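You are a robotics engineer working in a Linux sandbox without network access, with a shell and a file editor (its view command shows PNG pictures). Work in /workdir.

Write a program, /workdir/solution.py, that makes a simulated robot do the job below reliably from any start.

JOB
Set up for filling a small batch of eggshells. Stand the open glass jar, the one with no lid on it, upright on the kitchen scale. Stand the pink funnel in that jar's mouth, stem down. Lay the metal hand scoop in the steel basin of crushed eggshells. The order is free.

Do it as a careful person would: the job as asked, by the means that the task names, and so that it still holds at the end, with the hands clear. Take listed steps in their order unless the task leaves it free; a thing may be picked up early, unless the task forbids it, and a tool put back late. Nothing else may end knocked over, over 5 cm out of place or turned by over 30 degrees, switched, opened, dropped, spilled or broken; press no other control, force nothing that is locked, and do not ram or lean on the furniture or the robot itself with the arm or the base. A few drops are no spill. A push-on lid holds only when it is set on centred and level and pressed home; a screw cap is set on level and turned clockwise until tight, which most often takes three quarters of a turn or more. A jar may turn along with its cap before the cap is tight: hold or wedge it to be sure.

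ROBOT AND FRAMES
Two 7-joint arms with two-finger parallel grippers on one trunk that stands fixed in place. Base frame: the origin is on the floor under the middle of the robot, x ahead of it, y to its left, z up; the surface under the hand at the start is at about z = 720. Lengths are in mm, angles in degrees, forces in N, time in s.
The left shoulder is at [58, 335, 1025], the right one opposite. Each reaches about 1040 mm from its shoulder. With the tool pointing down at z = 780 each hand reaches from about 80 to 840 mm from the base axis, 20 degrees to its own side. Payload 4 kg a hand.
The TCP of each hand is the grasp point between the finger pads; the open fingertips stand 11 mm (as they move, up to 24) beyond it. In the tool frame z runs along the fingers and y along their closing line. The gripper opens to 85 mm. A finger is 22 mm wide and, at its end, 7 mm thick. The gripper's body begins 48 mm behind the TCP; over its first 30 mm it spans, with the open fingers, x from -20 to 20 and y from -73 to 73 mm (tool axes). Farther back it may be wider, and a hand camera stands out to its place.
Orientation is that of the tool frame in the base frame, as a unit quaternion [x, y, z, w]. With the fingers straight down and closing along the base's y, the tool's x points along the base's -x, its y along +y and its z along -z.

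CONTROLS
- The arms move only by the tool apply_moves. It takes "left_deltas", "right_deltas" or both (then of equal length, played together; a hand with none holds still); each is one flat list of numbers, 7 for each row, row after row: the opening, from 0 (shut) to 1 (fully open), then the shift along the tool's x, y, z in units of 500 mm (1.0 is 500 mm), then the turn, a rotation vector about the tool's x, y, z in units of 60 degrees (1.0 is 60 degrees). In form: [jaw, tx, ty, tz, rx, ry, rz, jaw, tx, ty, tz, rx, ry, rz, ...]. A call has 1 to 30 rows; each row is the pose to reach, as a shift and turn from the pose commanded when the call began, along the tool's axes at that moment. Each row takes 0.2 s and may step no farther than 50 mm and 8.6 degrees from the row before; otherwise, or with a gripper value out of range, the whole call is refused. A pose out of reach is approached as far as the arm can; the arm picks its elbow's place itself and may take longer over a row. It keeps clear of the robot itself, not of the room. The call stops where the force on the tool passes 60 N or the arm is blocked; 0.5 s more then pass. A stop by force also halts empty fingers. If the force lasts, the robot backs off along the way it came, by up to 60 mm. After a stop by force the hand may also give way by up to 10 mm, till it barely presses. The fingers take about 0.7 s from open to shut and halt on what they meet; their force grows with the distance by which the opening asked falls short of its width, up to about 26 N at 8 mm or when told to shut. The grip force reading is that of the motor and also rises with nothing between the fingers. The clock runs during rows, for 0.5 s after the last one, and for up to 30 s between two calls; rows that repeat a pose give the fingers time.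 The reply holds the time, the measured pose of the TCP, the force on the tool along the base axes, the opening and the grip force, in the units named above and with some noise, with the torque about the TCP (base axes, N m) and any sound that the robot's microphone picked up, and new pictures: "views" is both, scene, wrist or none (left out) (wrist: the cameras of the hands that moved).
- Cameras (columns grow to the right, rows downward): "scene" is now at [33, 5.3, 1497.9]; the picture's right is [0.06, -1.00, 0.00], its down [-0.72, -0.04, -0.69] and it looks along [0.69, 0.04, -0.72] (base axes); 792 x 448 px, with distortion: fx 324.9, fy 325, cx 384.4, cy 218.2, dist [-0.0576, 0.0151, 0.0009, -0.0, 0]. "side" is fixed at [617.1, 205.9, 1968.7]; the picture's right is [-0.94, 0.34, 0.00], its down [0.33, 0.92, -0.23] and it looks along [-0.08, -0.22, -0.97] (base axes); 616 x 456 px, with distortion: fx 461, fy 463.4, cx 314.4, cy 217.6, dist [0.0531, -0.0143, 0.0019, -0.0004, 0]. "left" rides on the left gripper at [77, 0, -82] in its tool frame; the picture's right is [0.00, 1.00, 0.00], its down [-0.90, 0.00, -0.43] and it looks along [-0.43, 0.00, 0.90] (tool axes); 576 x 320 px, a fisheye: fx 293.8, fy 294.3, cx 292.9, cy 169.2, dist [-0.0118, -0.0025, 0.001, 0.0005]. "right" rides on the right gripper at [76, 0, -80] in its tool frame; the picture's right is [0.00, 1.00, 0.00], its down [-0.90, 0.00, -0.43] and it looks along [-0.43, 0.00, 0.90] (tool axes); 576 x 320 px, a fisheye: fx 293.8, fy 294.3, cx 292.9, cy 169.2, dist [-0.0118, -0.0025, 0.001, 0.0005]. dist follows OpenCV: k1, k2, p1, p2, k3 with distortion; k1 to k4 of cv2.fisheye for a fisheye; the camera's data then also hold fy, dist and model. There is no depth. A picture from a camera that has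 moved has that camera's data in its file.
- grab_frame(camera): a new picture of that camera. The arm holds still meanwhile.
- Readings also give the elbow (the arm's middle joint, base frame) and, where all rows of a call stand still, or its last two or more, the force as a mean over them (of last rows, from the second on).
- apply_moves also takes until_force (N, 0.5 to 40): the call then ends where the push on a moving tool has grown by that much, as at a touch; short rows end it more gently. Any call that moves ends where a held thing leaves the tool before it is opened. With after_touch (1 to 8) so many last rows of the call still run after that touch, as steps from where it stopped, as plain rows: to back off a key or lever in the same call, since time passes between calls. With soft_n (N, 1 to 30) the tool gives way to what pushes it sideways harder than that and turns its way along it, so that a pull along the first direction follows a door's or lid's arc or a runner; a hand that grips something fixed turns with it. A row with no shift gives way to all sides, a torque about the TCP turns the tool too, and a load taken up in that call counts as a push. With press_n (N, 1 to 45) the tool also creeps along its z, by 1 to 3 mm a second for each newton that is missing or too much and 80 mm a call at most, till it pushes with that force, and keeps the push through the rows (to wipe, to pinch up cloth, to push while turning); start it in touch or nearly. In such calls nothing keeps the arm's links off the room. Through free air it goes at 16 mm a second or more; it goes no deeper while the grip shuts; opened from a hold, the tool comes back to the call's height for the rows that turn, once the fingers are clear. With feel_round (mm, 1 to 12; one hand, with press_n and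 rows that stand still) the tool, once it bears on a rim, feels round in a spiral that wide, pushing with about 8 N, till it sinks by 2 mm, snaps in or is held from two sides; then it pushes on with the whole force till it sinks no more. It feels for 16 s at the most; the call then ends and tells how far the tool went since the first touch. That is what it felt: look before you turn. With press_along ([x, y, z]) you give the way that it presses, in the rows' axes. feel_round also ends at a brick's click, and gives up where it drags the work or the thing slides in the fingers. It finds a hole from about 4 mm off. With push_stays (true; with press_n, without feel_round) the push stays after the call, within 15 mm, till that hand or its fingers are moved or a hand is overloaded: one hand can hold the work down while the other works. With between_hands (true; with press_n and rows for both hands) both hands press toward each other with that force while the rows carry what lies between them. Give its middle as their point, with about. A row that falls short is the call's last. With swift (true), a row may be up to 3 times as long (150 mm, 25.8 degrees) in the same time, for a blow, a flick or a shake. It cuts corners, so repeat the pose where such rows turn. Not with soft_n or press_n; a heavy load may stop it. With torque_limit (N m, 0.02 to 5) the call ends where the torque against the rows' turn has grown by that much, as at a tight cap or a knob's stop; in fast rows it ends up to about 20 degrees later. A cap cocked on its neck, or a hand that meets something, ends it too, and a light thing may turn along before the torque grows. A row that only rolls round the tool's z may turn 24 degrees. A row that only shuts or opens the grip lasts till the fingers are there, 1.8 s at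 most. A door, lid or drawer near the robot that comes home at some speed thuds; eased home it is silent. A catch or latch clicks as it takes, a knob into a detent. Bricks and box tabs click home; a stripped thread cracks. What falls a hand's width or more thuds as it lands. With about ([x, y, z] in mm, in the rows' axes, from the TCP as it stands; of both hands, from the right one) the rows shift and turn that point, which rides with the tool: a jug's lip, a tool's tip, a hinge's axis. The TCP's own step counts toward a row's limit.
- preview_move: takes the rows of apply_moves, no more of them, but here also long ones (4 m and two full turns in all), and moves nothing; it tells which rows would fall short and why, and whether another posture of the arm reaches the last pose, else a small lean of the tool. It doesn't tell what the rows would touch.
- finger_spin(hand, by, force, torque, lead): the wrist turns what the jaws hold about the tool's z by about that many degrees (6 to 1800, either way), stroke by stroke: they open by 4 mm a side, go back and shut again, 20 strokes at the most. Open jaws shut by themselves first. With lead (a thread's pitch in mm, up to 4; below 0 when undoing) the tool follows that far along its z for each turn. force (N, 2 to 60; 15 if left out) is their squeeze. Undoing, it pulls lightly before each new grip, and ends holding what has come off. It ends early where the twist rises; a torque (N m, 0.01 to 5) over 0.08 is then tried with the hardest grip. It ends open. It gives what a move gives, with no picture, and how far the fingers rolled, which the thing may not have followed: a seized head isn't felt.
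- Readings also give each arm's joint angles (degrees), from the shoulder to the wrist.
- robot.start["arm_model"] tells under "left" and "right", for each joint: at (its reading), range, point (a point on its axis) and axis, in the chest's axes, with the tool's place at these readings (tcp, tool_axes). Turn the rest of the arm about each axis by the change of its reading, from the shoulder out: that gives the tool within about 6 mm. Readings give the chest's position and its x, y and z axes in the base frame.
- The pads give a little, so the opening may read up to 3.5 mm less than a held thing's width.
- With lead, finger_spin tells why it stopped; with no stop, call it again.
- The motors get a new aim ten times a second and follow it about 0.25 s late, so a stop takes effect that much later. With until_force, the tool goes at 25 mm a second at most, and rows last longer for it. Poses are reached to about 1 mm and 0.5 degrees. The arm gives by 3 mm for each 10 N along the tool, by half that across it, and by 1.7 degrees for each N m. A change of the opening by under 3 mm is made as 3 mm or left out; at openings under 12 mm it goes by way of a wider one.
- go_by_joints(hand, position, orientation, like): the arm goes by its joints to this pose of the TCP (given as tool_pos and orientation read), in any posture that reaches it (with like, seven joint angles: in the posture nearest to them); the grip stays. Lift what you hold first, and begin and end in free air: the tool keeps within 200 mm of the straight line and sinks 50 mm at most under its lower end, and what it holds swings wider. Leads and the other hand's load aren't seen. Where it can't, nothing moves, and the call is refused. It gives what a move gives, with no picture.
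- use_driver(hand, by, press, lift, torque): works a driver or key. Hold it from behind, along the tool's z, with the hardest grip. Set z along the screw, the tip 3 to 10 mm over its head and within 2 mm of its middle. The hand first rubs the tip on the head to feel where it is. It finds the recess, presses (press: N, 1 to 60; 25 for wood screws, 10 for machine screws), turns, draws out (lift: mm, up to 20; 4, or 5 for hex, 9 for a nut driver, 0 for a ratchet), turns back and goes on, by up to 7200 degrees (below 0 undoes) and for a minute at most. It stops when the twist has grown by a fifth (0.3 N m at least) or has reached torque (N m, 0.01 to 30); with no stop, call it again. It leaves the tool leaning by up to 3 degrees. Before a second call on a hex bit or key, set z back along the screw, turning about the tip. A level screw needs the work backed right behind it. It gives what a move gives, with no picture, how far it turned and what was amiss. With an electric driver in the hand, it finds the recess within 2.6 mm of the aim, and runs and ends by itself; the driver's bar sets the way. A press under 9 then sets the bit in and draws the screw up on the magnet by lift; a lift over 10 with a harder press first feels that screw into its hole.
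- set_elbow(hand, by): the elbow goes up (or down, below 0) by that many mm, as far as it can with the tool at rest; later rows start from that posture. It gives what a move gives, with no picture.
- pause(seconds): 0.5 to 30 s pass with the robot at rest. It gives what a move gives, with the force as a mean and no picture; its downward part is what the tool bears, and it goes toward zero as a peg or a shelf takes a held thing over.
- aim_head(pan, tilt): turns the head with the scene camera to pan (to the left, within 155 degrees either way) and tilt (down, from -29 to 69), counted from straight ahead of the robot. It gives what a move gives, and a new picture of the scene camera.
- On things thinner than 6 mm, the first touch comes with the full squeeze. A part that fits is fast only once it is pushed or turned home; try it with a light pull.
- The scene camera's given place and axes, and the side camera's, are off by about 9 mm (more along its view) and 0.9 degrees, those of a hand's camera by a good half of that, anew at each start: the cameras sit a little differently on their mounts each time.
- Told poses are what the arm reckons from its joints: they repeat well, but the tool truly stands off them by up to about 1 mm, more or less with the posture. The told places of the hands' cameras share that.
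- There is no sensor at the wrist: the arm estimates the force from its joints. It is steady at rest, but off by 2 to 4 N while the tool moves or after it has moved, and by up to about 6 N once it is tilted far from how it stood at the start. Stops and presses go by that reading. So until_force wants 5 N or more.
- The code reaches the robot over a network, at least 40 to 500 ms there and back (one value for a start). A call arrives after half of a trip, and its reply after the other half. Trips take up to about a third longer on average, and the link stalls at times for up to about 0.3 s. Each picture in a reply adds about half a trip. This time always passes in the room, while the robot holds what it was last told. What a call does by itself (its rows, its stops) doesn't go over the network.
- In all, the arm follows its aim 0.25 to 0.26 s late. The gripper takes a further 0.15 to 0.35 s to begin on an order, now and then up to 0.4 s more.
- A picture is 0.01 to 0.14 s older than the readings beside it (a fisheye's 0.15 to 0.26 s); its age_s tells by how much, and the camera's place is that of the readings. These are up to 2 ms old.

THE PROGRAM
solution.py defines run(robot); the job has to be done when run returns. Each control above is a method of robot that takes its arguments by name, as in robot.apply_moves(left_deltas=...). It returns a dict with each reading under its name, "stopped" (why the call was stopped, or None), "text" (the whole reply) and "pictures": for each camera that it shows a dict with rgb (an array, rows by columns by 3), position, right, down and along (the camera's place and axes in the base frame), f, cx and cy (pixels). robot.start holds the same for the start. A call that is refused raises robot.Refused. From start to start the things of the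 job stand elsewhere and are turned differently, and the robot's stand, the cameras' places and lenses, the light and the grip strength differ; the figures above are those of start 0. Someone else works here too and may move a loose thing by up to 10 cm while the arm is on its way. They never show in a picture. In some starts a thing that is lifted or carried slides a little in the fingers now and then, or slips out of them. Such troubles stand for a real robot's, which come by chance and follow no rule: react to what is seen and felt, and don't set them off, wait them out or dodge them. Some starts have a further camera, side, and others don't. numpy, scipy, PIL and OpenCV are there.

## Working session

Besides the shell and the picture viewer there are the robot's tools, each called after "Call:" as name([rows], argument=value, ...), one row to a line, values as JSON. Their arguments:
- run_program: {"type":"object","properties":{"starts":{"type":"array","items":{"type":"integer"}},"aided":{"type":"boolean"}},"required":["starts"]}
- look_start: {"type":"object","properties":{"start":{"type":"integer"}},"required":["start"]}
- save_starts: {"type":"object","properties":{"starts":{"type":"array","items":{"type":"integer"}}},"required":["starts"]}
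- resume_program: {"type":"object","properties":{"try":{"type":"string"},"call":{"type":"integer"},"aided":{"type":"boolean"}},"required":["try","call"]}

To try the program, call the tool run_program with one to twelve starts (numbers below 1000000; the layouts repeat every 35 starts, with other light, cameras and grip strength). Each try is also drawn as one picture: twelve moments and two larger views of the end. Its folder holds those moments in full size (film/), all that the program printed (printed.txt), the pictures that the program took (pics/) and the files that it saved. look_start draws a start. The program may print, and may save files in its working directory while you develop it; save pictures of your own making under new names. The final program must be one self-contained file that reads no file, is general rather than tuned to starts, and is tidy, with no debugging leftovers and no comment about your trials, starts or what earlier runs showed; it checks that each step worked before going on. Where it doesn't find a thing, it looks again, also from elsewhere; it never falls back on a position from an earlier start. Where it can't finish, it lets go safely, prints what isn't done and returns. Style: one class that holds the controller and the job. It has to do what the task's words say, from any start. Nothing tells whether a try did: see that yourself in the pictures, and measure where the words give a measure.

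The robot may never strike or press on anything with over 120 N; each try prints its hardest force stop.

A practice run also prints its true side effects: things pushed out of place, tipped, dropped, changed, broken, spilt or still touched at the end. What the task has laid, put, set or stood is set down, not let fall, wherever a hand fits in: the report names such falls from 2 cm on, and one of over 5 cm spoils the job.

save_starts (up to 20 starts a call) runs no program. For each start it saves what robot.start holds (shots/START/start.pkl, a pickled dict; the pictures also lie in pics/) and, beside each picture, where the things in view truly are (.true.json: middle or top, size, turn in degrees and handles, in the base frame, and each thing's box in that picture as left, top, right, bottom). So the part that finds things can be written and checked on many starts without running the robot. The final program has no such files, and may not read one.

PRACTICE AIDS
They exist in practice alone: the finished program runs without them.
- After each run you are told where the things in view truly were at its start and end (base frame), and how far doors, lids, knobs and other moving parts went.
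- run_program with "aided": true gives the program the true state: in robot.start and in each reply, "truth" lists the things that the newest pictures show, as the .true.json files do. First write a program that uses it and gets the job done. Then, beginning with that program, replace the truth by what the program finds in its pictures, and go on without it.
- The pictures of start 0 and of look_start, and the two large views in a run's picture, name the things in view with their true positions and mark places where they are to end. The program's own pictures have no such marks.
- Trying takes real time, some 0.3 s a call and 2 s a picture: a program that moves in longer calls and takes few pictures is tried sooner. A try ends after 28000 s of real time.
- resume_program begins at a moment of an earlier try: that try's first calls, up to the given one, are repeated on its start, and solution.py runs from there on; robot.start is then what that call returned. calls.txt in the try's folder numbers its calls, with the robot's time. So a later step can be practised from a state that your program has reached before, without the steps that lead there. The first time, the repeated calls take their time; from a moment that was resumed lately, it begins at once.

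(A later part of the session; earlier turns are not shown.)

```bash
cd /workdir; cat > tools_dump.py <<'E'
import json,glob,pickle,sys
for s in range(int(sys.argv[1]),int(sys.argv[2])):
    th={}
    for f in glob.glob(f'shots/{s}/pics/*.true.json'):
        for t in json.load(open(f))['things']: th[t['name']]=t
    st=pickle.load(open(f'shots/{s}/start.pkl','rb'))
    print('==',s,list(st['pictures']),st['left_tool_pos'],st['right_tool_pos'],st['head pan, tilt'],st['pictures']['scene']['position'],st['pictures']['scene']['rgb'].shape, st['chest position'])
    for n,t in sorted(th.items()):
        print('   ',n,{k:v for k,v in t.items() if k not in('name','box')})
E
python3 tools_dump.py 0 20
python3 -c "
import cv2,numpy as np
for k in range(0,20,4):
    ims=[cv2.imread(f'shots/{s}/pics/000_scene.png') for s in range(k,k+4)]
    ims=[cv2.resize(i,(792,448)) for i in ims]
    cv2.imwrite(f'm{k}.png',np.vstack([np.hstack(ims[:2]),np.hstack(ims[2:])]))
"
```

```text
== 0 ['scene', 'right', 'left', 'side'] [405.3, 218.2, 1119.2] [360.9, -106.7, 1184.4] [3.4, 46.2] [  33.     5.3 1497.9] (448, 792, 3) [-0.1, 0.1, 1025.1]
    funnel {'centre': [510.0, 108.0, 834.0], 'size': [158.0, 135.0, 141.0], 'yaw': -90.0, 'tilt': 0, 'foot_top_z': [763.0, 904.0]}
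    hand scoop {'centre': [448.0, 341.0, 741.0], 'size': [219.0, 75.0, 41.0], 'yaw': -31.0, 'tilt': 0, 'foot_top_z': [720.0, 761.0], 'handles': [[505.0, 308.0, 745.0]]}
    kitchen scale pan {'top': [598.0, -100.0, 738.0], 'size': [146.0, 140.0], 'yaw': -90.0}
    measuring jug {'centre': [525.0, 120.0, 792.0], 'size': [173.0, 120.0, 145.0], 'yaw': 0.0, 'tilt': 0, 'foot_top_z': [720.0, 865.0], 'handles': [[605.0, 120.0, 800.0]]}
    steel basin {'centre': [800.0, 200.0, 773.0], 'size': [361.0, 361.0, 106.0], 'yaw': -90.0, 'tilt': 0, 'foot_top_z': [720.0, 826.0]}
    strained jar {'centre': [358.0, -185.0, 799.0], 'size': [94.0, 94.0, 158.0], 'yaw': -4.0, 'tilt': 0, 'foot_top_z': [720.0, 878.0]}
== 1 ['scene', 'right', 'left', 'side'] [345.6, 147.8, 1165.9] [358.1, -115.5, 1170.4] [10.9, 52.0] [  25.5   15.7 1489.2] (448, 792, 3) [0.2, -0.2, 1024.8]
    funnel {'centre': [510.0, 108.0, 834.0], 'size': [158.0, 135.0, 141.0], 'yaw': -90.0, 'tilt': 0, 'foot_top_z': [763.0, 904.0]}
    hand scoop {'centre': [363.0, 206.0, 741.0], 'size': [219.0, 75.0, 41.0], 'yaw': -78.0, 'tilt': 0, 'foot_top_z': [720.0, 761.0], 'handles': [[378.0, 142.0, 745.0]]}
    kitchen scale pan {'top': [598.0, -100.0, 738.0], 'size': [146.0, 140.0], 'yaw': -90.0}
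    measuring jug {'centre': [525.0, 120.0, 792.0], 'size': [173.0, 120.0, 145.0], 'yaw': 0.0, 'tilt': 0, 'foot_top_z': [720.0, 865.0], 'handles': [[605.0, 120.0, 800.0]]}
    steel basin {'centre': [800.0, 200.0, 773.0], 'size': [361.0, 361.0, 106.0], 'yaw': -90.0, 'tilt': 0, 'foot_top_z': [720.0, 826.0]}
    strained jar {'centre': [652.0, -264.0, 799.0], 'size': [94.0, 94.0, 158.0], 'yaw': 105.0, 'tilt': 0, 'foot_top_z': [720.0, 878.0]}
== 2 ['scene', 'right', 'left', 'side'] [408.9, 210.8, 1112.1] [422.5, -181.7, 1092.0] [0.9, 54.2] [2.4400e+01 1.3000e+00 1.4861e+03] (448, 792, 3) [0.1, -0.2, 1024.7]
    funnel {'centre': [510.0, 108.0, 834.0], 'size': [158.0, 135.0, 141.0], 'yaw': -90.0, 'tilt': 0, 'foot_top_z': [763.0, 904.0]}
    hand scoop {'centre': [449.0, 406.0, 741.0], 'size': [219.0, 75.0, 41.0], 'yaw': -17.0, 'tilt': 0, 'foot_top_z': [720.0, 761.0], 'handles': [[512.0, 388.0, 745.0]]}
    kitchen scale {'centre': [580.0, -100.0, 729.0], 'size': [170.0, 220.0, 18.0], 'yaw': -90.0, 'tilt': 0, 'foot_top_z': [720.0, 738.0]}
    kitchen scale pan {'top': [598.0, -100.0, 738.0], 'size': [146.0, 140.0], 'yaw': -90.0}
    kitchen scale tare button {'centre': [494.0, -155.0, 739.0], 'handles': [[494.0, -155.0, 741.0]], 'moves': 'slides', 'axis': [0.0, 0.0, -1.0], 'now': -0.0, 'shut_open': [0.0, 2.0]}
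    measuring jug {'centre': [525.0, 120.0, 792.0], 'size': [173.0, 120.0, 145.0], 'yaw': 0.0, 'tilt': 0, 'foot_top_z': [720.0, 865.0], 'handles': [[605.0, 120.0, 800.0]]}
    steel basin {'centre': [800.0, 200.0, 773.0], 'size': [361.0, 361.0, 106.0], 'yaw': -90.0, 'tilt': 0, 'foot_top_z': [720.0, 826.0]}
    strained jar {'centre': [387.0, -293.0, 799.0], 'size': [94.0, 94.0, 158.0], 'yaw': -117.0, 'tilt': 0, 'foot_top_z': [720.0, 878.0]}
== 3 ['scene', 'right', 'left', 'side'] [403.2, 221.7, 1114.0] [341.4, -157.3, 1176.1] [16.0, 44.3] [  31.6   25.1 1500.9] (448, 792, 3) [0.1, 0.1, 1024.9]
    funnel {'centre': [510.0, 108.0, 834.0], 'size': [158.0, 135.0, 141.0], 'yaw': -90.0, 'tilt': 0, 'foot_top_z': [763.0, 904.0]}
    hand scoop {'centre': [381.0, 445.0, 741.0], 'size': [219.0, 75.0, 41.0], 'yaw': -78.0, 'tilt': 0, 'foot_top_z': [720.0, 761.0], 'handles': [[396.0, 381.0, 745.0]]}
    kitchen scale pan {'top': [598.0, -100.0, 738.0], 'size': [146.0, 140.0], 'yaw': -90.0}
    measuring jug {'centre': [525.0, 120.0, 792.0], 'size': [173.0, 120.0, 145.0], 'yaw': 0.0, 'tilt': 0, 'foot_top_z': [720.0, 865.0], 'handles': [[605.0, 120.0, 800.0]]}
    steel basin {'centre': [800.0, 200.0, 773.0], 'size': [361.0, 361.0, 106.0], 'yaw': -90.0, 'tilt': 0, 'foot_top_z': [720.0, 826.0]}
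    strained jar {'centre': [581.0, -321.0, 799.0], 'size': [94.0, 94.0, 158.0], 'yaw': -65.0, 'tilt': 0, 'foot_top_z': [720.0, 878.0]}
== 4 ['scene', 'right', 'left', 'side'] [428.6, 333.5, 1134.6] [371.6, -61.3, 1144.3] [16.3, 51.2] [  24.5   23.5 1490.3] (448, 792, 3) [-0.0, 0.0, 1024.9]
    funnel {'centre': [460.0, 158.0, 834.0], 'size': [158.0, 135.0, 141.0], 'yaw': -90.0, 'tilt': 0, 'foot_top_z': [763.0, 904.0]}
    hand scoop {'centre': [434.0, 512.0, 741.0], 'size': [219.0, 75.0, 41.0], 'yaw': 79.0, 'tilt': 0, 'foot_top_z': [720.0, 761.0], 'handles': [[446.0, 576.0, 745.0]]}
    kitchen scale {'centre': [530.0, -50.0, 729.0], 'size': [170.0, 220.0, 18.0], 'yaw': -90.0, 'tilt': 0, 'foot_top_z': [720.0, 738.0]}
    kitchen scale pan {'top': [548.0, -50.0, 738.0], 'size': [146.0, 140.0], 'yaw': -90.0}
    kitchen scale tare button {'centre': [444.0, -105.0, 739.0], 'handles': [[444.0, -105.0, 741.0]], 'moves': 'slides', 'axis': [0.0, 0.0, -1.0], 'now': -0.0, 'shut_open': [0.0, 2.0]}
    measuring jug {'centre': [475.0, 170.0, 792.0], 'size': [173.0, 120.0, 145.0], 'yaw': 0.0, 'tilt': 0, 'foot_top_z': [720.0, 865.0], 'handles': [[555.0, 170.0, 800.0]]}
    steel basin {'centre': [750.0, 250.0, 773.0], 'size': [361.0, 361.0, 106.0], 'yaw': -90.0, 'tilt': 0, 'foot_top_z': [720.0, 826.0]}
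    strained jar {'centre': [363.0, -262.0, 799.0], 'size': [94.0, 94.0, 158.0], 'yaw': -140.0, 'tilt': 0, 'foot_top_z': [720.0, 878.0]}
    white bottle cap {'centre': [781.0, 543.0, 1099.0], 'size': [52.0, 52.0, 20.0], 'yaw': -46.0, 'tilt': 0, 'foot_top_z': [1089.0, 1109.0]}
== 5 ['scene', 'right', 'left', 'side'] [439.7, 319.0, 1124.7] [370.2, -67.8, 1180.3] [13.2, 54.7] [  21.7   18.3 1485.4] (448, 792, 3) [-0.1, 0.2, 1024.9]
    funnel {'centre': [510.0, 108.0, 834.0], 'size': [158.0, 135.0, 141.0], 'yaw': -90.0, 'tilt': 0, 'foot_top_z': [763.0, 904.0]}
    hand scoop {'centre': [468.0, 476.0, 741.0], 'size': [219.0, 75.0, 41.0], 'yaw': -177.0, 'tilt': 0, 'foot_top_z': [720.0, 761.0], 'handles': [[403.0, 471.0, 745.0]]}
    kitchen scale pan {'top': [598.0, -100.0, 738.0], 'size': [146.0, 140.0], 'yaw': -90.0}
    measuring jug {'centre': [525.0, 120.0, 792.0], 'size': [173.0, 120.0, 145.0], 'yaw': 0.0, 'tilt': 0, 'foot_top_z': [720.0, 865.0], 'handles': [[605.0, 120.0, 800.0]]}
    steel basin {'centre': [800.0, 200.0, 773.0], 'size': [361.0, 361.0, 106.0], 'yaw': -90.0, 'tilt': 0, 'foot_top_z': [720.0, 826.0]}
    strained jar {'centre': [383.0, -97.0, 799.0], 'size': [94.0, 94.0, 158.0], 'yaw': -61.0, 'tilt': 0, 'foot_top_z': [720.0, 878.0]}
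    white bottle cap {'centre': [831.0, 493.0, 1099.0], 'size': [52.0, 52.0, 20.0], 'yaw': -46.0, 'tilt': 0, 'foot_top_z': [1089.0, 1109.0]}
== 6 ['scene', 'right', 'left', 'side'] [411.8, 204.7, 1166.0] [344.7, -151.1, 1197.3] [5.9, 51.7] [  26.8    8.5 1489.6] (448, 792, 3) [0.1, -0.0, 1025.0]
    funnel {'centre': [510.0, 108.0, 834.0], 'size': [158.0, 135.0, 141.0], 'yaw': -90.0, 'tilt': 0, 'foot_top_z': [763.0, 904.0]}
    hand scoop {'centre': [365.0, 433.0, 741.0], 'size': [219.0, 75.0, 41.0], 'yaw': 108.0, 'tilt': 0, 'foot_top_z': [720.0, 761.0], 'handles': [[344.0, 495.0, 745.0]]}
    kitchen scale pan {'top': [598.0, -100.0, 738.0], 'size': [146.0, 140.0], 'yaw': -90.0}
    measuring jug {'centre': [525.0, 120.0, 792.0], 'size': [173.0, 120.0, 145.0], 'yaw': 0.0, 'tilt': 0, 'foot_top_z': [720.0, 865.0], 'handles': [[605.0, 120.0, 800.0]]}
    steel basin {'centre': [800.0, 200.0, 773.0], 'size': [361.0, 361.0, 106.0], 'yaw': -90.0, 'tilt': 0, 'foot_top_z': [720.0, 826.0]}
    strained jar {'centre': [617.0, -360.0, 799.0], 'size': [94.0, 94.0, 158.0], 'yaw': 7.0, 'tilt': 0, 'foot_top_z': [720.0, 878.0]}
== 7 ['scene', 'right', 'left', 'side'] [431.8, 157.6, 1099.1] [382.7, -256.2, 1127.3] [-11.4, 58.0] [  18.1  -15.  1480.9] (448, 792, 3) [0.1, 0.1, 1024.9]
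    blue canister cap {'centre': [758.0, -74.0, 907.0], 'size': [62.0, 62.0, 19.0], 'yaw': -87.0, 'tilt': 0, 'foot_top_z': [898.0, 917.0]}
    funnel {'centre': [460.0, 58.0, 834.0], 'size': [158.0, 135.0, 141.0], 'yaw': -90.0, 'tilt': 0, 'foot_top_z': [763.0, 904.0]}
    hand scoop {'centre': [359.0, 325.0, 741.0], 'size': [219.0, 75.0, 41.0], 'yaw': 123.0, 'tilt': 0, 'foot_top_z': [720.0, 761.0], 'handles': [[322.0, 379.0, 745.0]]}
    kitchen scale {'centre': [530.0, -150.0, 729.0], 'size': [170.0, 220.0, 18.0], 'yaw': -90.0, 'tilt': 0, 'foot_top_z': [720.0, 738.0]}
    kitchen scale pan {'top': [548.0, -150.0, 738.0], 'size': [146.0, 140.0], 'yaw': -90.0}
    kitchen scale tare button {'centre': [444.0, -205.0, 739.0], 'handles': [[444.0, -205.0, 741.0]], 'moves': 'slides', 'axis': [0.0, 0.0, -1.0], 'now': -0.0, 'shut_open': [0.0, 2.0]}
    measuring jug {'centre': [475.0, 70.0, 792.0], 'size': [173.0, 120.0, 145.0], 'yaw': 0.0, 'tilt': 0, 'foot_top_z': [720.0, 865.0], 'handles': [[555.0, 70.0, 800.0]]}
    steel basin {'centre': [750.0, 150.0, 773.0], 'size': [361.0, 361.0, 106.0], 'yaw': -90.0, 'tilt': 0, 'foot_top_z': [720.0, 826.0]}
    strained jar {'centre': [549.0, -522.0, 799.0], 'size': [94.0, 94.0, 158.0], 'yaw': -153.0, 'tilt': 0, 'foot_top_z': [720.0, 878.0]}
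== 8 ['scene', 'right', 'left', 'side'] [405.7, 216.9, 1134.3] [372.7, -52.1, 1165.9] [12.1, 50.3] [  27.1   17.9 1491.7] (448, 792, 3) [-0.1, 0.1, 1024.9]
    funnel {'centre': [560.0, 158.0, 834.0], 'size': [158.0, 135.0, 141.0], 'yaw': -90.0, 'tilt': 0, 'foot_top_z': [763.0, 904.0]}
    hand scoop {'centre': [586.0, 585.0, 741.0], 'size': [219.0, 75.0, 41.0], 'yaw': 113.0, 'tilt': 0, 'foot_top_z': [720.0, 761.0], 'handles': [[559.0, 645.0, 745.0]]}
    kitchen scale pan {'top': [648.0, -50.0, 738.0], 'size': [146.0, 140.0], 'yaw': -90.0}
    measuring jug {'centre': [575.0, 170.0, 792.0], 'size': [173.0, 120.0, 145.0], 'yaw': 0.0, 'tilt': 0, 'foot_top_z': [720.0, 865.0], 'handles': [[655.0, 170.0, 800.0]]}
    steel basin {'centre': [850.0, 250.0, 773.0], 'size': [361.0, 361.0, 106.0], 'yaw': -90.0, 'tilt': 0, 'foot_top_z': [720.0, 826.0]}
    strained jar {'centre': [493.0, -224.0, 799.0], 'size': [94.0, 94.0, 158.0], 'yaw': 180.0, 'tilt': 0, 'foot_top_z': [720.0, 878.0]}
== 9 ['scene', 'right', 'left', 'side'] [409.9, 208.1, 1114.4] [432.3, -156.4, 1143.0] [-7.5, 49.3] [  29.3  -11.2 1493.2] (448, 792, 3) [0.1, -0.1, 1024.8]
    funnel {'centre': [510.0, 158.0, 834.0], 'size': [158.0, 135.0, 141.0], 'yaw': -90.0, 'tilt': 0, 'foot_top_z': [763.0, 904.0]}
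    hand scoop {'centre': [439.0, 425.0, 741.0], 'size': [219.0, 75.0, 41.0], 'yaw': 12.0, 'tilt': 0, 'foot_top_z': [720.0, 761.0], 'handles': [[503.0, 440.0, 745.0]]}
    kitchen scale {'centre': [580.0, -50.0, 729.0], 'size': [170.0, 220.0, 18.0], 'yaw': -90.0, 'tilt': 0, 'foot_top_z': [720.0, 738.0]}
    kitchen scale pan {'top': [598.0, -50.0, 738.0], 'size': [146.0, 140.0], 'yaw': -90.0}
    kitchen scale tare button {'centre': [494.0, -105.0, 739.0], 'handles': [[494.0, -105.0, 741.0]], 'moves': 'slides', 'axis': [0.0, 0.0, -1.0], 'now': -0.0, 'shut_open': [0.0, 2.0]}
    measuring jug {'centre': [525.0, 170.0, 792.0], 'size': [173.0, 120.0, 145.0], 'yaw': 0.0, 'tilt': 0, 'foot_top_z': [720.0, 865.0], 'handles': [[605.0, 170.0, 800.0]]}
    steel basin {'centre': [800.0, 250.0, 773.0], 'size': [361.0, 361.0, 106.0], 'yaw': -90.0, 'tilt': 0, 'foot_top_z': [720.0, 826.0]}
    strained jar {'centre': [557.0, -338.0, 799.0], 'size': [94.0, 94.0, 158.0], 'yaw': 119.0, 'tilt': 0, 'foot_top_z': [720.0, 878.0]}
== 10 ['scene', 'right', 'left', 'side'] [398.1, 230.8, 1112.6] [338.7, -162.6, 1168.3] [16.0, 51.5] [  24.3   23.  1490. ] (448, 792, 3) [0.2, 0.0, 1024.9]
    funnel {'centre': [510.0, 58.0, 834.0], 'size': [158.0, 135.0, 141.0], 'yaw': -90.0, 'tilt': 0, 'foot_top_z': [763.0, 904.0]}
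    hand scoop {'centre': [538.0, 374.0, 741.0], 'size': [219.0, 75.0, 41.0], 'yaw': 95.0, 'tilt': 0, 'foot_top_z': [720.0, 761.0], 'handles': [[531.0, 439.0, 745.0]]}
    kitchen scale pan {'top': [598.0, -150.0, 738.0], 'size': [146.0, 140.0], 'yaw': -90.0}
    measuring jug {'centre': [525.0, 70.0, 792.0], 'size': [173.0, 120.0, 145.0], 'yaw': 0.0, 'tilt': 0, 'foot_top_z': [720.0, 865.0], 'handles': [[605.0, 70.0, 800.0]]}
    steel basin {'centre': [800.0, 150.0, 773.0], 'size': [361.0, 361.0, 106.0], 'yaw': -90.0, 'tilt': 0, 'foot_top_z': [720.0, 826.0]}
    strained jar {'centre': [388.0, -224.0, 799.0], 'size': [94.0, 94.0, 158.0], 'yaw': 42.0, 'tilt': 0, 'foot_top_z': [720.0, 878.0]}
== 11 ['scene', 'right', 'left', 'side'] [421.8, 183.1, 1155.0] [409.5, -208.9, 1152.4] [-1.3, 48.8] [  30.4   -2.  1493.9] (448, 792, 3) [-0.0, -0.1, 1024.9]
    funnel {'centre': [510.0, 108.0, 834.0], 'size': [158.0, 135.0, 141.0], 'yaw': -90.0, 'tilt': 0, 'foot_top_z': [763.0, 904.0]}
    hand scoop {'centre': [491.0, 412.0, 741.0], 'size': [219.0, 75.0, 41.0], 'yaw': 3.0, 'tilt': 0, 'foot_top_z': [720.0, 761.0], 'handles': [[556.0, 416.0, 745.0]]}
    kitchen scale pan {'top': [598.0, -100.0, 738.0], 'size': [146.0, 140.0], 'yaw': -90.0}
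    kitchen scale tare button {'centre': [494.0, -155.0, 739.0], 'handles': [[494.0, -155.0, 741.0]], 'moves': 'slides', 'axis': [0.0, 0.0, -1.0], 'now': -0.0, 'shut_open': [0.0, 2.0]}
    measuring jug {'centre': [525.0, 120.0, 792.0], 'size': [173.0, 120.0, 145.0], 'yaw': 0.0, 'tilt': 0, 'foot_top_z': [720.0, 865.0], 'handles': [[605.0, 120.0, 800.0]]}
    steel basin {'centre': [800.0, 200.0, 773.0], 'size': [361.0, 361.0, 106.0], 'yaw': -90.0, 'tilt': 0, 'foot_top_z': [720.0, 826.0]}
    strained jar {'centre': [663.0, -403.0, 799.0], 'size': [94.0, 94.0, 158.0], 'yaw': -21.0, 'tilt': 0, 'foot_top_z': [720.0, 878.0]}
== 12 ['scene', 'right', 'left', 'side'] [399.9, 227.3, 1177.9] [429.9, -161.7, 1120.3] [14.9, 52.4] [  23.8   21.3 1488.6] (448, 792, 3) [-0.0, 0.0, 1024.8]
    funnel {'centre': [560.0, 158.0, 834.0], 'size': [158.0, 135.0, 141.0], 'yaw': -90.0, 'tilt': 0, 'foot_top_z': [763.0, 904.0]}
    hand scoop {'centre': [500.0, 500.0, 741.0], 'size': [219.0, 75.0, 41.0], 'yaw': 177.0, 'tilt': 0, 'foot_top_z': [720.0, 761.0], 'handles': [[435.0, 502.0, 745.0]]}
    kitchen scale pan {'top': [648.0, -50.0, 738.0], 'size': [146.0, 140.0], 'yaw': -90.0}
    kitchen scale tare button {'centre': [544.0, -105.0, 739.0], 'handles': [[544.0, -105.0, 741.0]], 'moves': 'slides', 'axis': [0.0, 0.0, -1.0], 'now': -0.0, 'shut_open': [0.0, 2.0]}
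    measuring jug {'centre': [575.0, 170.0, 792.0], 'size': [173.0, 120.0, 145.0], 'yaw': 0.0, 'tilt': 0, 'foot_top_z': [720.0, 865.0], 'handles': [[655.0, 170.0, 800.0]]}
    steel basin {'centre': [850.0, 250.0, 773.0], 'size': [361.0, 361.0, 106.0], 'yaw': -90.0, 'tilt': 0, 'foot_top_z': [720.0, 826.0]}
    strained jar {'centre': [679.0, -372.0, 799.0], 'size': [94.0, 94.0, 158.0], 'yaw': -101.0, 'tilt': 0, 'foot_top_z': [720.0, 878.0]}
== 13 ['scene', 'right', 'left', 'side'] [419.9, 187.1, 1153.6] [444.4, -117.7, 1131.6] [2.9, 49.6] [  29.5    4.4 1492.7] (448, 792, 3) [0.1, -0.2, 1024.9]
    blue canister cap {'centre': [808.0, -24.0, 907.0], 'size': [62.0, 62.0, 19.0], 'yaw': -87.0, 'tilt': 0, 'foot_top_z': [898.0, 917.0]}
    funnel {'centre': [510.0, 108.0, 834.0], 'size': [158.0, 135.0, 141.0], 'yaw': -90.0, 'tilt': 0, 'foot_top_z': [763.0, 904.0]}
    hand scoop {'centre': [495.0, 365.0, 741.0], 'size': [219.0, 75.0, 41.0], 'yaw': 135.0, 'tilt': 0, 'foot_top_z': [720.0, 761.0], 'handles': [[448.0, 410.0, 745.0]]}
    kitchen scale {'centre': [580.0, -100.0, 729.0], 'size': [170.0, 220.0, 18.0], 'yaw': -90.0, 'tilt': 0, 'foot_top_z': [720.0, 738.0]}
    kitchen scale pan {'top': [598.0, -100.0, 738.0], 'size': [146.0, 140.0], 'yaw': -90.0}
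    kitchen scale tare button {'centre': [494.0, -155.0, 739.0], 'handles': [[494.0, -155.0, 741.0]], 'moves': 'slides', 'axis': [0.0, 0.0, -1.0], 'now': -0.0, 'shut_open': [0.0, 2.0]}
    measuring jug {'centre': [525.0, 120.0, 792.0], 'size': [173.0, 120.0, 145.0], 'yaw': 0.0, 'tilt': 0, 'foot_top_z': [720.0, 865.0], 'handles': [[605.0, 120.0, 800.0]]}
    steel basin {'centre': [800.0, 200.0, 773.0], 'size': [361.0, 361.0, 106.0], 'yaw': -90.0, 'tilt': 0, 'foot_top_z': [720.0, 826.0]}
    strained jar {'centre': [619.0, -293.0, 799.0], 'size': [94.0, 94.0, 158.0], 'yaw': 23.0, 'tilt': 0, 'foot_top_z': [720.0, 878.0]}
== 14 ['scene', 'right', 'left', 'side'] [378.7, 261.0, 1139.3] [360.8, -106.0, 1147.3] [12.2, 57.1] [  19.1   16.2 1482.1] (448, 792, 3) [0.0, 0.0, 1024.8]
    funnel {'centre': [560.0, 158.0, 834.0], 'size': [158.0, 135.0, 141.0], 'yaw': -90.0, 'tilt': 0, 'foot_top_z': [763.0, 904.0]}
    hand scoop {'centre': [589.0, 586.0, 741.0], 'size': [219.0, 75.0, 41.0], 'yaw': -171.0, 'tilt': 0, 'foot_top_z': [720.0, 761.0], 'handles': [[525.0, 574.0, 745.0]]}
    kitchen scale pan {'top': [648.0, -50.0, 738.0], 'size': [146.0, 140.0], 'yaw': -90.0}
    kitchen scale tare button {'centre': [544.0, -105.0, 739.0], 'handles': [[544.0, -105.0, 741.0]], 'moves': 'slides', 'axis': [0.0, 0.0, -1.0], 'now': -0.0, 'shut_open': [0.0, 2.0]}
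    measuring jug {'centre': [575.0, 170.0, 792.0], 'size': [173.0, 120.0, 145.0], 'yaw': 0.0, 'tilt': 0, 'foot_top_z': [720.0, 865.0], 'handles': [[655.0, 170.0, 800.0]]}
    steel basin {'centre': [850.0, 250.0, 773.0], 'size': [361.0, 361.0, 106.0], 'yaw': -90.0, 'tilt': 0, 'foot_top_z': [720.0, 826.0]}
    strained jar {'centre': [414.0, -295.0, 799.0], 'size': [94.0, 94.0, 158.0], 'yaw': 167.0, 'tilt': 0, 'foot_top_z': [720.0, 878.0]}
== 15 ['scene', 'right', 'left', 'side'] [403.4, 220.1, 1153.3] [364.2, -93.9, 1161.9] [20.4, 57.3] [  15.8   26.7 1481.8] (448, 792, 3) [-0.1, 0.1, 1024.7]
    funnel {'centre': [460.0, 158.0, 834.0], 'size': [158.0, 135.0, 141.0], 'yaw': -90.0, 'tilt': 0, 'foot_top_z': [763.0, 904.0]}
    hand scoop {'centre': [369.0, 470.0, 741.0], 'size': [219.0, 75.0, 41.0], 'yaw': -100.0, 'tilt': 0, 'foot_top_z': [720.0, 761.0], 'handles': [[359.0, 405.0, 745.0]]}
    kitchen scale pan {'top': [548.0, -50.0, 738.0], 'size': [146.0, 140.0], 'yaw': -90.0}
    kitchen scale tare button {'centre': [444.0, -105.0, 739.0], 'handles': [[444.0, -105.0, 741.0]], 'moves': 'slides', 'axis': [0.0, 0.0, -1.0], 'now': -0.0, 'shut_open': [0.0, 2.0]}
    measuring jug {'centre': [475.0, 170.0, 792.0], 'size': [173.0, 120.0, 145.0], 'yaw': 0.0, 'tilt': 0, 'foot_top_z': [720.0, 865.0], 'handles': [[555.0, 170.0, 800.0]]}
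    steel basin {'centre': [750.0, 250.0, 773.0], 'size': [361.0, 361.0, 106.0], 'yaw': -90.0, 'tilt': 0, 'foot_top_z': [720.0, 826.0]}
    strained jar {'centre': [318.0, -202.0, 799.0], 'size': [94.0, 94.0, 158.0], 'yaw': 109.0, 'tilt': 0, 'foot_top_z': [720.0, 878.0]}
== 16 ['scene', 'right', 'left', 'side'] [342.2, 156.5, 1176.9] [335.6, -169.7, 1175.5] [-7.0, 50.9] [  27.6  -10.3 1490.8] (448, 792, 3) [0.1, 0.2, 1024.9]
    funnel {'centre': [510.0, 108.0, 834.0], 'size': [158.0, 135.0, 141.0], 'yaw': -90.0, 'tilt': 0, 'foot_top_z': [763.0, 904.0]}
    hand scoop {'centre': [426.0, 249.0, 741.0], 'size': [219.0, 75.0, 41.0], 'yaw': -176.0, 'tilt': 0, 'foot_top_z': [720.0, 761.0], 'handles': [[361.0, 243.0, 745.0]]}
    kitchen scale pan {'top': [598.0, -100.0, 738.0], 'size': [146.0, 140.0], 'yaw': -90.0}
    measuring jug {'centre': [525.0, 120.0, 792.0], 'size': [173.0, 120.0, 145.0], 'yaw': 0.0, 'tilt': 0, 'foot_top_z': [720.0, 865.0], 'handles': [[605.0, 120.0, 800.0]]}
    steel basin {'centre': [800.0, 200.0, 773.0], 'size': [361.0, 361.0, 106.0], 'yaw': -90.0, 'tilt': 0, 'foot_top_z': [720.0, 826.0]}
    strained jar {'centre': [406.0, -292.0, 799.0], 'size': [94.0, 94.0, 158.0], 'yaw': -65.0, 'tilt': 0, 'foot_top_z': [720.0, 878.0]}
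== 17 ['scene', 'right', 'left', 'side'] [342.3, 156.0, 1167.9] [417.2, -193.4, 1151.4] [5.0, 55.3] [  22.8    6.8 1484.6] (448, 792, 3) [0.1, 0.0, 1024.9]
    funnel {'centre': [560.0, 108.0, 834.0], 'size': [158.0, 135.0, 141.0], 'yaw': -90.0, 'tilt': 0, 'foot_top_z': [763.0, 904.0]}
    hand scoop {'centre': [440.0, 473.0, 741.0], 'size': [219.0, 75.0, 41.0], 'yaw': -133.0, 'tilt': 0, 'foot_top_z': [720.0, 761.0], 'handles': [[396.0, 424.0, 745.0]]}
    kitchen scale pan {'top': [648.0, -100.0, 738.0], 'size': [146.0, 140.0], 'yaw': -90.0}
    kitchen scale tare button {'centre': [544.0, -155.0, 739.0], 'handles': [[544.0, -155.0, 741.0]], 'moves': 'slides', 'axis': [0.0, 0.0, -1.0], 'now': -0.0, 'shut_open': [0.0, 2.0]}
    measuring jug {'centre': [575.0, 120.0, 792.0], 'size': [173.0, 120.0, 145.0], 'yaw': 0.0, 'tilt': 0, 'foot_top_z': [720.0, 865.0], 'handles': [[655.0, 120.0, 800.0]]}
    steel basin {'centre': [850.0, 200.0, 773.0], 'size': [361.0, 361.0, 106.0], 'yaw': -90.0, 'tilt': 0, 'foot_top_z': [720.0, 826.0]}
    strained jar {'centre': [684.0, -307.0, 799.0], 'size': [94.0, 94.0, 158.0], 'yaw': -46.0, 'tilt': 0, 'foot_top_z': [720.0, 878.0]}
== 18 ['scene', 'right', 'left', 'side'] [431.7, 158.9, 1134.2] [429.5, -163.7, 1146.7] [-3.9, 50.5] [  28.5   -5.8 1491.3] (448, 792, 3) [-0.2, -0.0, 1024.5]
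    blue canister cap {'centre': [758.0, -24.0, 907.0], 'size': [62.0, 62.0, 19.0], 'yaw': -87.0, 'tilt': 0, 'foot_top_z': [898.0, 917.0]}
    funnel {'centre': [460.0, 108.0, 834.0], 'size': [158.0, 135.0, 141.0], 'yaw': -90.0, 'tilt': 0, 'foot_top_z': [763.0, 904.0]}
    hand scoop {'centre': [373.0, 409.0, 741.0], 'size': [219.0, 75.0, 41.0], 'yaw': 101.0, 'tilt': 0, 'foot_top_z': [720.0, 761.0], 'handles': [[359.0, 473.0, 745.0]]}
    kitchen scale {'centre': [530.0, -100.0, 729.0], 'size': [170.0, 220.0, 18.0], 'yaw': -90.0, 'tilt': 0, 'foot_top_z': [720.0, 738.0]}
    kitchen scale pan {'top': [548.0, -100.0, 738.0], 'size': [146.0, 140.0], 'yaw': -90.0}
    kitchen scale tare button {'centre': [444.0, -155.0, 739.0], 'handles': [[444.0, -155.0, 741.0]], 'moves': 'slides', 'axis': [0.0, 0.0, -1.0], 'now': -0.0, 'shut_open': [0.0, 2.0]}
    measuring jug {'centre': [475.0, 120.0, 792.0], 'size': [173.0, 120.0, 145.0], 'yaw': 0.0, 'tilt': 0, 'foot_top_z': [720.0, 865.0], 'handles': [[555.0, 120.0, 800.0]]}
    steel basin {'centre': [750.0, 200.0, 773.0], 'size': [361.0, 361.0, 106.0], 'yaw': -90.0, 'tilt': 0, 'foot_top_z': [720.0, 826.0]}
    strained jar {'centre': [490.0, -335.0, 799.0], 'size': [94.0, 94.0, 158.0], 'yaw': 14.0, 'tilt': 0, 'foot_top_z': [720.0, 878.0]}
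== 19 ['scene', 'right', 'left', 'side'] [426.4, 172.1, 1121.7] [420.4, -185.5, 1150.7] [8.6, 52.1] [  25.9   12.4 1489. ] (448, 792, 3) [0.0, -0.0, 1024.9]
    blue canister cap {'centre': [758.0, -24.0, 907.0], 'size': [62.0, 62.0, 19.0], 'yaw': -87.0, 'tilt': 0, 'foot_top_z': [898.0, 917.0]}
    funnel {'centre': [460.0, 108.0, 834.0], 'size': [158.0, 135.0, 141.0], 'yaw': -90.0, 'tilt': 0, 'foot_top_z': [763.0, 904.0]}
    hand scoop {'centre': [339.0, 332.0, 741.0], 'size': [219.0, 75.0, 41.0], 'yaw': -146.0, 'tilt': 0, 'foot_top_z': [720.0, 761.0], 'handles': [[286.0, 294.0, 745.0]]}
    kitchen scale {'centre': [530.0, -100.0, 729.0], 'size': [170.0, 220.0, 18.0], 'yaw': -90.0, 'tilt': 0, 'foot_top_z': [720.0, 738.0]}
    kitchen scale pan {'top': [548.0, -100.0, 738.0], 'size': [146.0, 140.0], 'yaw': -90.0}
    kitchen scale tare button {'centre': [444.0, -155.0, 739.0], 'handles': [[444.0, -155.0, 741.0]], 'moves': 'slides', 'axis': [0.0, 0.0, -1.0], 'now': -0.0, 'shut_open': [0.0, 2.0]}
    measuring jug {'centre': [475.0, 120.0, 792.0], 'size': [173.0, 120.0, 145.0], 'yaw': 0.0, 'tilt': 0, 'foot_top_z': [720.0, 865.0], 'handles': [[555.0, 120.0, 800.0]]}
    steel basin {'centre': [750.0, 200.0, 773.0], 'size': [361.0, 361.0, 106.0], 'yaw': -90.0, 'tilt': 0, 'foot_top_z': [720.0, 826.0]}
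    strained jar {'centre': [658.0, -371.0, 799.0], 'size': [94.0, 94.0, 158.0], 'yaw': -16.0, 'tilt': 0, 'foot_top_z': [720.0, 878.0]}
```

View /workdir/m0.png

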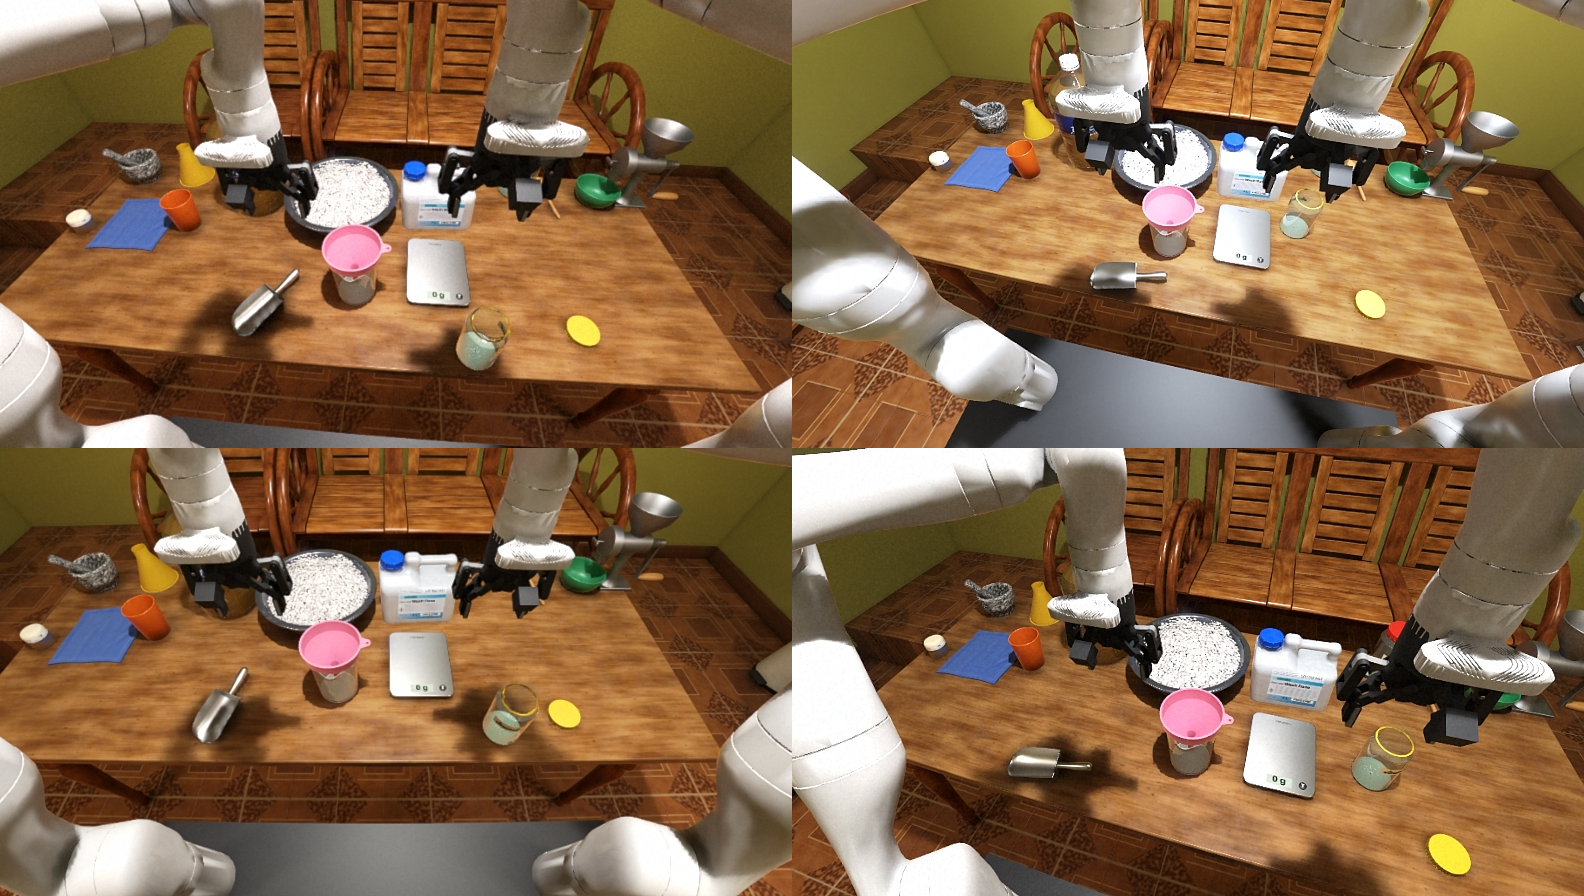

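View /workdir/m4.png

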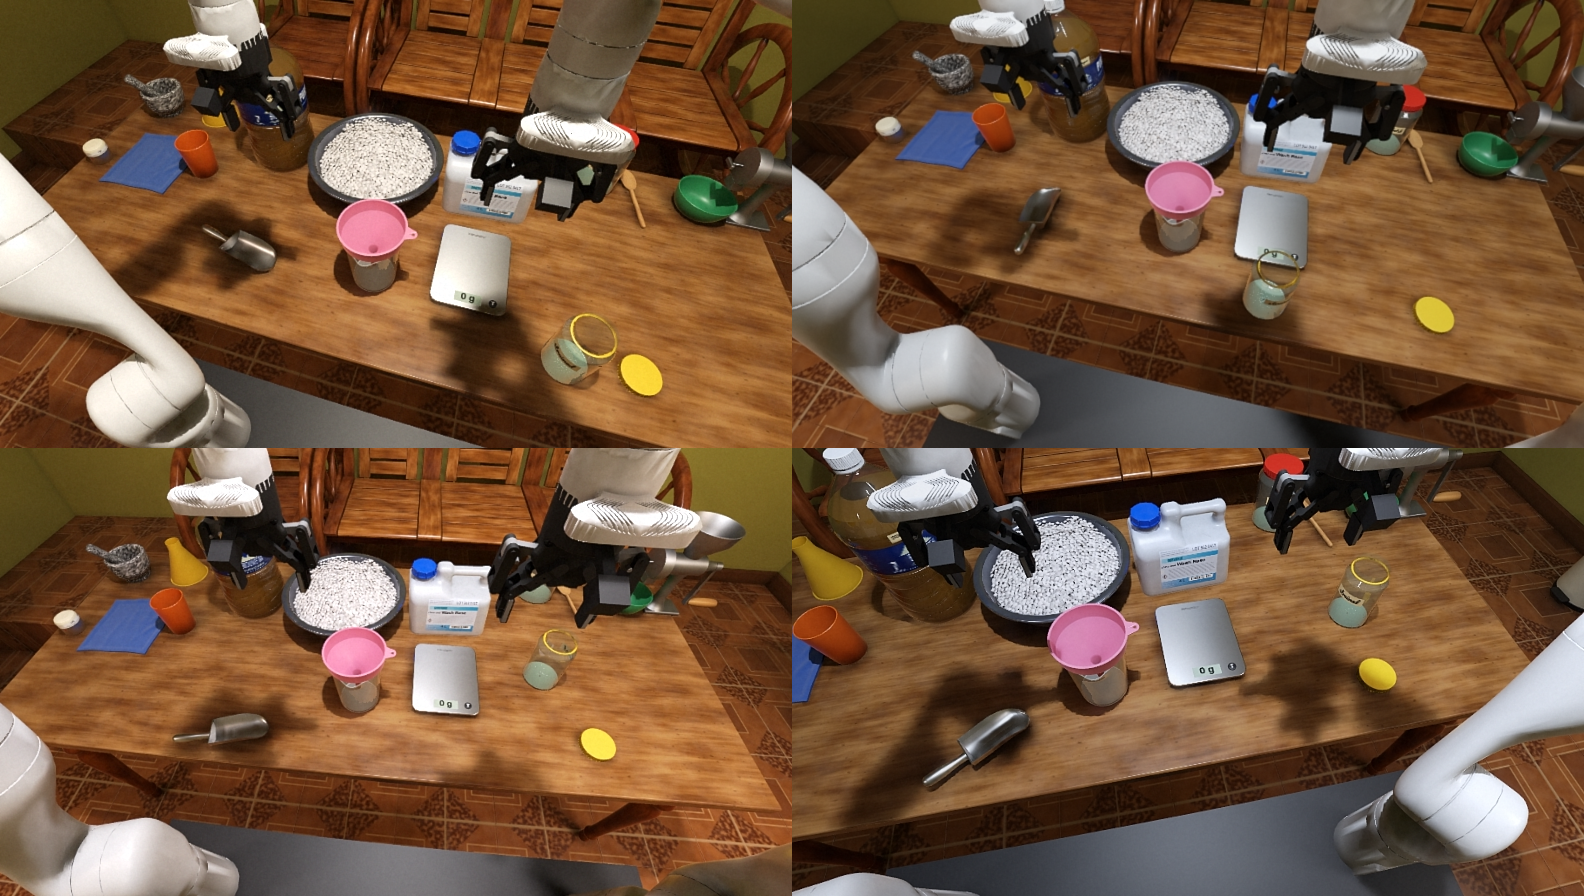

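Call:
save_starts(starts=[20,21,22,23,24,25,26,27,28,29,30,31,32,33,34])

```text
shots/20: start.pkl, pics/000_scene.true.json, pics/000_right.true.json, pics/000_left.true.json, pics/000_side.true.json
shots/21: start.pkl, pics/000_scene.true.json, pics/000_right.true.json, pics/000_left.true.json, pics/000_side.true.json
shots/22: start.pkl, pics/000_scene.true.json, pics/000_right.true.json, pics/000_left.true.json, pics/000_side.true.json
shots/23: start.pkl, pics/000_scene.true.json, pics/000_right.true.json, pics/000_left.true.json, pics/000_side.true.json
shots/24: start.pkl, pics/000_scene.true.json, pics/000_right.true.json, pics/000_left.true.json, pics/000_side.true.json
shots/25: start.pkl, pics/000_scene.true.json, pics/000_right.true.json, pics/000_left.true.json, pics/000_side.true.json
shots/26: start.pkl, pics/000_scene.true.json, pics/000_right.true.json, pics/000_left.true.json, pics/000_side.true.json
shots/27: start.pkl, pics/000_scene.true.json, pics/000_right.true.json, pics/000_left.true.json, pics/000_side.true.json
shots/28: start.pkl, pics/000_scene.true.json, pics/000_right.true.json, pics/000_left.true.json, pics/000_side.true.json
shots/29: start.pkl, pics/000_scene.true.json, pics/000_right.true.json, pics/000_left.true.json, pics/000_side.true.json
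shots/30: start.pkl, pics/000_scene.true.json, pics/000_right.true.json, pics/000_left.true.json, pics/000_side.true.json
shots/31: start.pkl, pics/000_scene.true.json, pics/000_right.true.json, pics/000_left.true.json, pics/000_side.true.json
shots/32: start.pkl, pics/000_scene.true.json, pics/000_right.true.json, pics/000_left.true.json, pics/000_side.true.json
shots/33: start.pkl, pics/000_scene.true.json, pics/000_right.true.json, pics/000_left.true.json, pics/000_side.true.json
shots/34: start.pkl, pics/000_scene.true.json, pics/000_right.true.json, pics/000_left.true.json, pics/000_side.true.json
```

```bash
cd /workdir; cat > tools_dump.py <<'E'
import json,glob,pickle,sys
def truth(s):
    th={}
    for f in glob.glob(f'shots/{s}/pics/*.true.json'):
        for t in json.load(open(f))['things']: th[t['name']]=t
    return th
if __name__=='__main__':
  for s in range(int(sys.argv[1]),int(sys.argv[2])):
    th=truth(s)
    st=pickle.load(open(f'shots/{s}/start.pkl','rb'))
    g=lambda n,k='centre':[int(v) for v in th[n][k][:2]] if n in th else None
    print(s,len(st['pictures']),'jar',g('strained jar'),'scoop',g('hand scoop'),th['hand scoop']['yaw'],'pan',g('kitchen scale pan','top'),'fun',g('funnel'),th['funnel']['yaw'],'bas',g('steel basin'),'z',th['strained jar']['foot_top_z'],[n for n in th if n not in ('strained jar','hand scoop','kitchen scale pan','funnel','steel basin','measuring jug','kitchen scale','kitchen scale tare button')])
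E
python3 tools_dump.py 0 35
python3 -c "
import cv2,numpy as np
from tools_dump import truth
import json
rows=[]
for name in ['strained jar','funnel','hand scoop']:
    r=[]
    for s in [0,2,4,7,9]:
        t={t['name']:t for t in json.load(open(f'shots/{s}/pics/000_scene.true.json'))['things']}[name]
        im=cv2.imread(f'shots/{s}/pics/000_scene.png');b=t['box'];cx=(b[0]+b[2])//2;cy=(b[1]+b[3])//2+(12 if name=='funnel' else 0)
        r.append(cv2.resize(cv2.getRectSubPix(im,(110,110),(cx,cy)),(330,330),interpolation=cv2.INTER_CUBIC))
    rows.append(np.hstack(r))
cv2.imwrite('z.png',np.vstack(rows))
"
```

```text
0 4 jar [358, -185] scoop [448, 341] -31.0 pan [598, -100] fun [510, 108] -90.0 bas [800, 200] z [720.0, 878.0] []
1 4 jar [652, -264] scoop [363, 206] -78.0 pan [598, -100] fun [510, 108] -90.0 bas [800, 200] z [720.0, 878.0] []
2 4 jar [387, -293] scoop [449, 406] -17.0 pan [598, -100] fun [510, 108] -90.0 bas [800, 200] z [720.0, 878.0] []
3 4 jar [581, -321] scoop [381, 445] -78.0 pan [598, -100] fun [510, 108] -90.0 bas [800, 200] z [720.0, 878.0] []
4 4 jar [363, -262] scoop [434, 512] 79.0 pan [548, -50] fun [460, 158] -90.0 bas [750, 250] z [720.0, 878.0] ['white bottle cap']
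5 4 jar [383, -97] scoop [468, 476] -177.0 pan [598, -100] fun [510, 108] -90.0 bas [800, 200] z [720.0, 878.0] ['white bottle cap']
6 4 jar [617, -360] scoop [365, 433] 108.0 pan [598, -100] fun [510, 108] -90.0 bas [800, 200] z [720.0, 878.0] []
7 4 jar [549, -522] scoop [359, 325] 123.0 pan [548, -150] fun [460, 58] -90.0 bas [750, 150] z [720.0, 878.0] ['blue canister cap']
8 4 jar [493, -224] scoop [586, 585] 113.0 pan [648, -50] fun [560, 158] -90.0 bas [850, 250] z [720.0, 878.0] []
9 4 jar [557, -338] scoop [439, 425] 12.0 pan [598, -50] fun [510, 158] -90.0 bas [800, 250] z [720.0, 878.0] []
10 4 jar [388, -224] scoop [538, 374] 95.0 pan [598, -150] fun [510, 58] -90.0 bas [800, 150] z [720.0, 878.0] []
11 4 jar [663, -403] scoop [491, 412] 3.0 pan [598, -100] fun [510, 108] -90.0 bas [800, 200] z [720.0, 878.0] []
12 4 jar [679, -372] scoop [500, 500] 177.0 pan [648, -50] fun [560, 158] -90.0 bas [850, 250] z [720.0, 878.0] []
13 4 jar [619, -293] scoop [495, 365] 135.0 pan [598, -100] fun [510, 108] -90.0 bas [800, 200] z [720.0, 878.0] ['blue canister cap']
14 4 jar [414, -295] scoop [589, 586] -171.0 pan [648, -50] fun [560, 158] -90.0 bas [850, 250] z [720.0, 878.0] []
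15 4 jar [318, -202] scoop [369, 470] -100.0 pan [548, -50] fun [460, 158] -90.0 bas [750, 250] z [720.0, 878.0] []
16 4 jar [406, -292] scoop [426, 249] -176.0 pan [598, -100] fun [510, 108] -90.0 bas [800, 200] z [720.0, 878.0] []
17 4 jar [684, -307] scoop [440, 473] -133.0 pan [648, -100] fun [560, 108] -90.0 bas [850, 200] z [720.0, 878.0] []
18 4 jar [490, -335] scoop [373, 409] 101.0 pan [548, -100] fun [460, 108] -90.0 bas [750, 200] z [720.0, 878.0] ['blue canister cap']
19 4 jar [658, -371] scoop [339, 332] -146.0 pan [548, -100] fun [460, 108] -90.0 bas [750, 200] z [720.0, 878.0] ['blue canister cap']
20 4 jar [366, -86] scoop [391, 309] 128.0 pan [598, -100] fun [510, 108] -90.0 bas [800, 200] z [720.0, 878.0] ['blue canister cap', 'white bottle cap', 'plastic canister']
21 4 jar [720, -342] scoop [401, 416] -121.0 pan [598, -150] fun [510, 58] -90.0 bas [800, 150] z [720.0, 878.0] []
22 4 jar [713, -331] scoop [407, 479] 160.0 pan [598, -50] fun [510, 158] -90.0 bas [800, 250] z [720.0, 878.0] ['lid']
23 4 jar [381, -308] scoop [385, 506] -59.0 pan [598, -100] fun [510, 108] -90.0 bas [800, 200] z [720.0, 878.0] []
24 4 jar [709, -256] scoop [370, 476] 13.0 pan [548, -50] fun [460, 158] -90.0 bas [750, 250] z [720.0, 878.0] ['blue canister cap', 'plastic canister']
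25 4 jar [760, -402] scoop [520, 346] -174.0 pan [648, -100] fun [560, 108] -90.0 bas [850, 200] z [720.0, 878.0] []
26 4 jar [361, -196] scoop [457, 289] 14.0 pan [598, -150] fun [510, 58] -90.0 bas [800, 150] z [720.0, 878.0] []
27 4 jar [526, -514] scoop [565, 514] -37.0 pan [598, -100] fun [510, 108] -90.0 bas [800, 200] z [720.0, 878.0] []
28 4 jar [499, -201] scoop [426, 348] -16.0 pan [598, -50] fun [510, 158] -90.0 bas [800, 250] z [720.0, 878.0] ['blue canister cap']
29 4 jar [335, -194] scoop [352, 552] -174.0 pan [548, -50] fun [460, 158] -90.0 bas [750, 250] z [720.0, 878.0] ['blue canister cap', 'plastic canister']
30 4 jar [353, -258] scoop [410, 505] 120.0 pan [548, -50] fun [460, 158] -90.0 bas [750, 250] z [720.0, 878.0] ['blue canister cap', 'plastic canister']
31 4 jar [672, -263] scoop [399, 499] -91.0 pan [598, -50] fun [510, 158] -90.0 bas [800, 250] z [720.0, 878.0] []
32 4 jar [581, -299] scoop [384, 486] 43.0 pan [548, -50] fun [460, 158] -90.0 bas [750, 250] z [720.0, 878.0] []
33 4 jar [425, -157] scoop [536, 438] 127.0 pan [648, -100] fun [560, 108] -90.0 bas [850, 200] z [720.0, 878.0] []
34 4 jar [550, -287] scoop [428, 420] -171.0 pan [598, -50] fun [510, 158] -90.0 bas [800, 250] z [720.0, 878.0] []
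```

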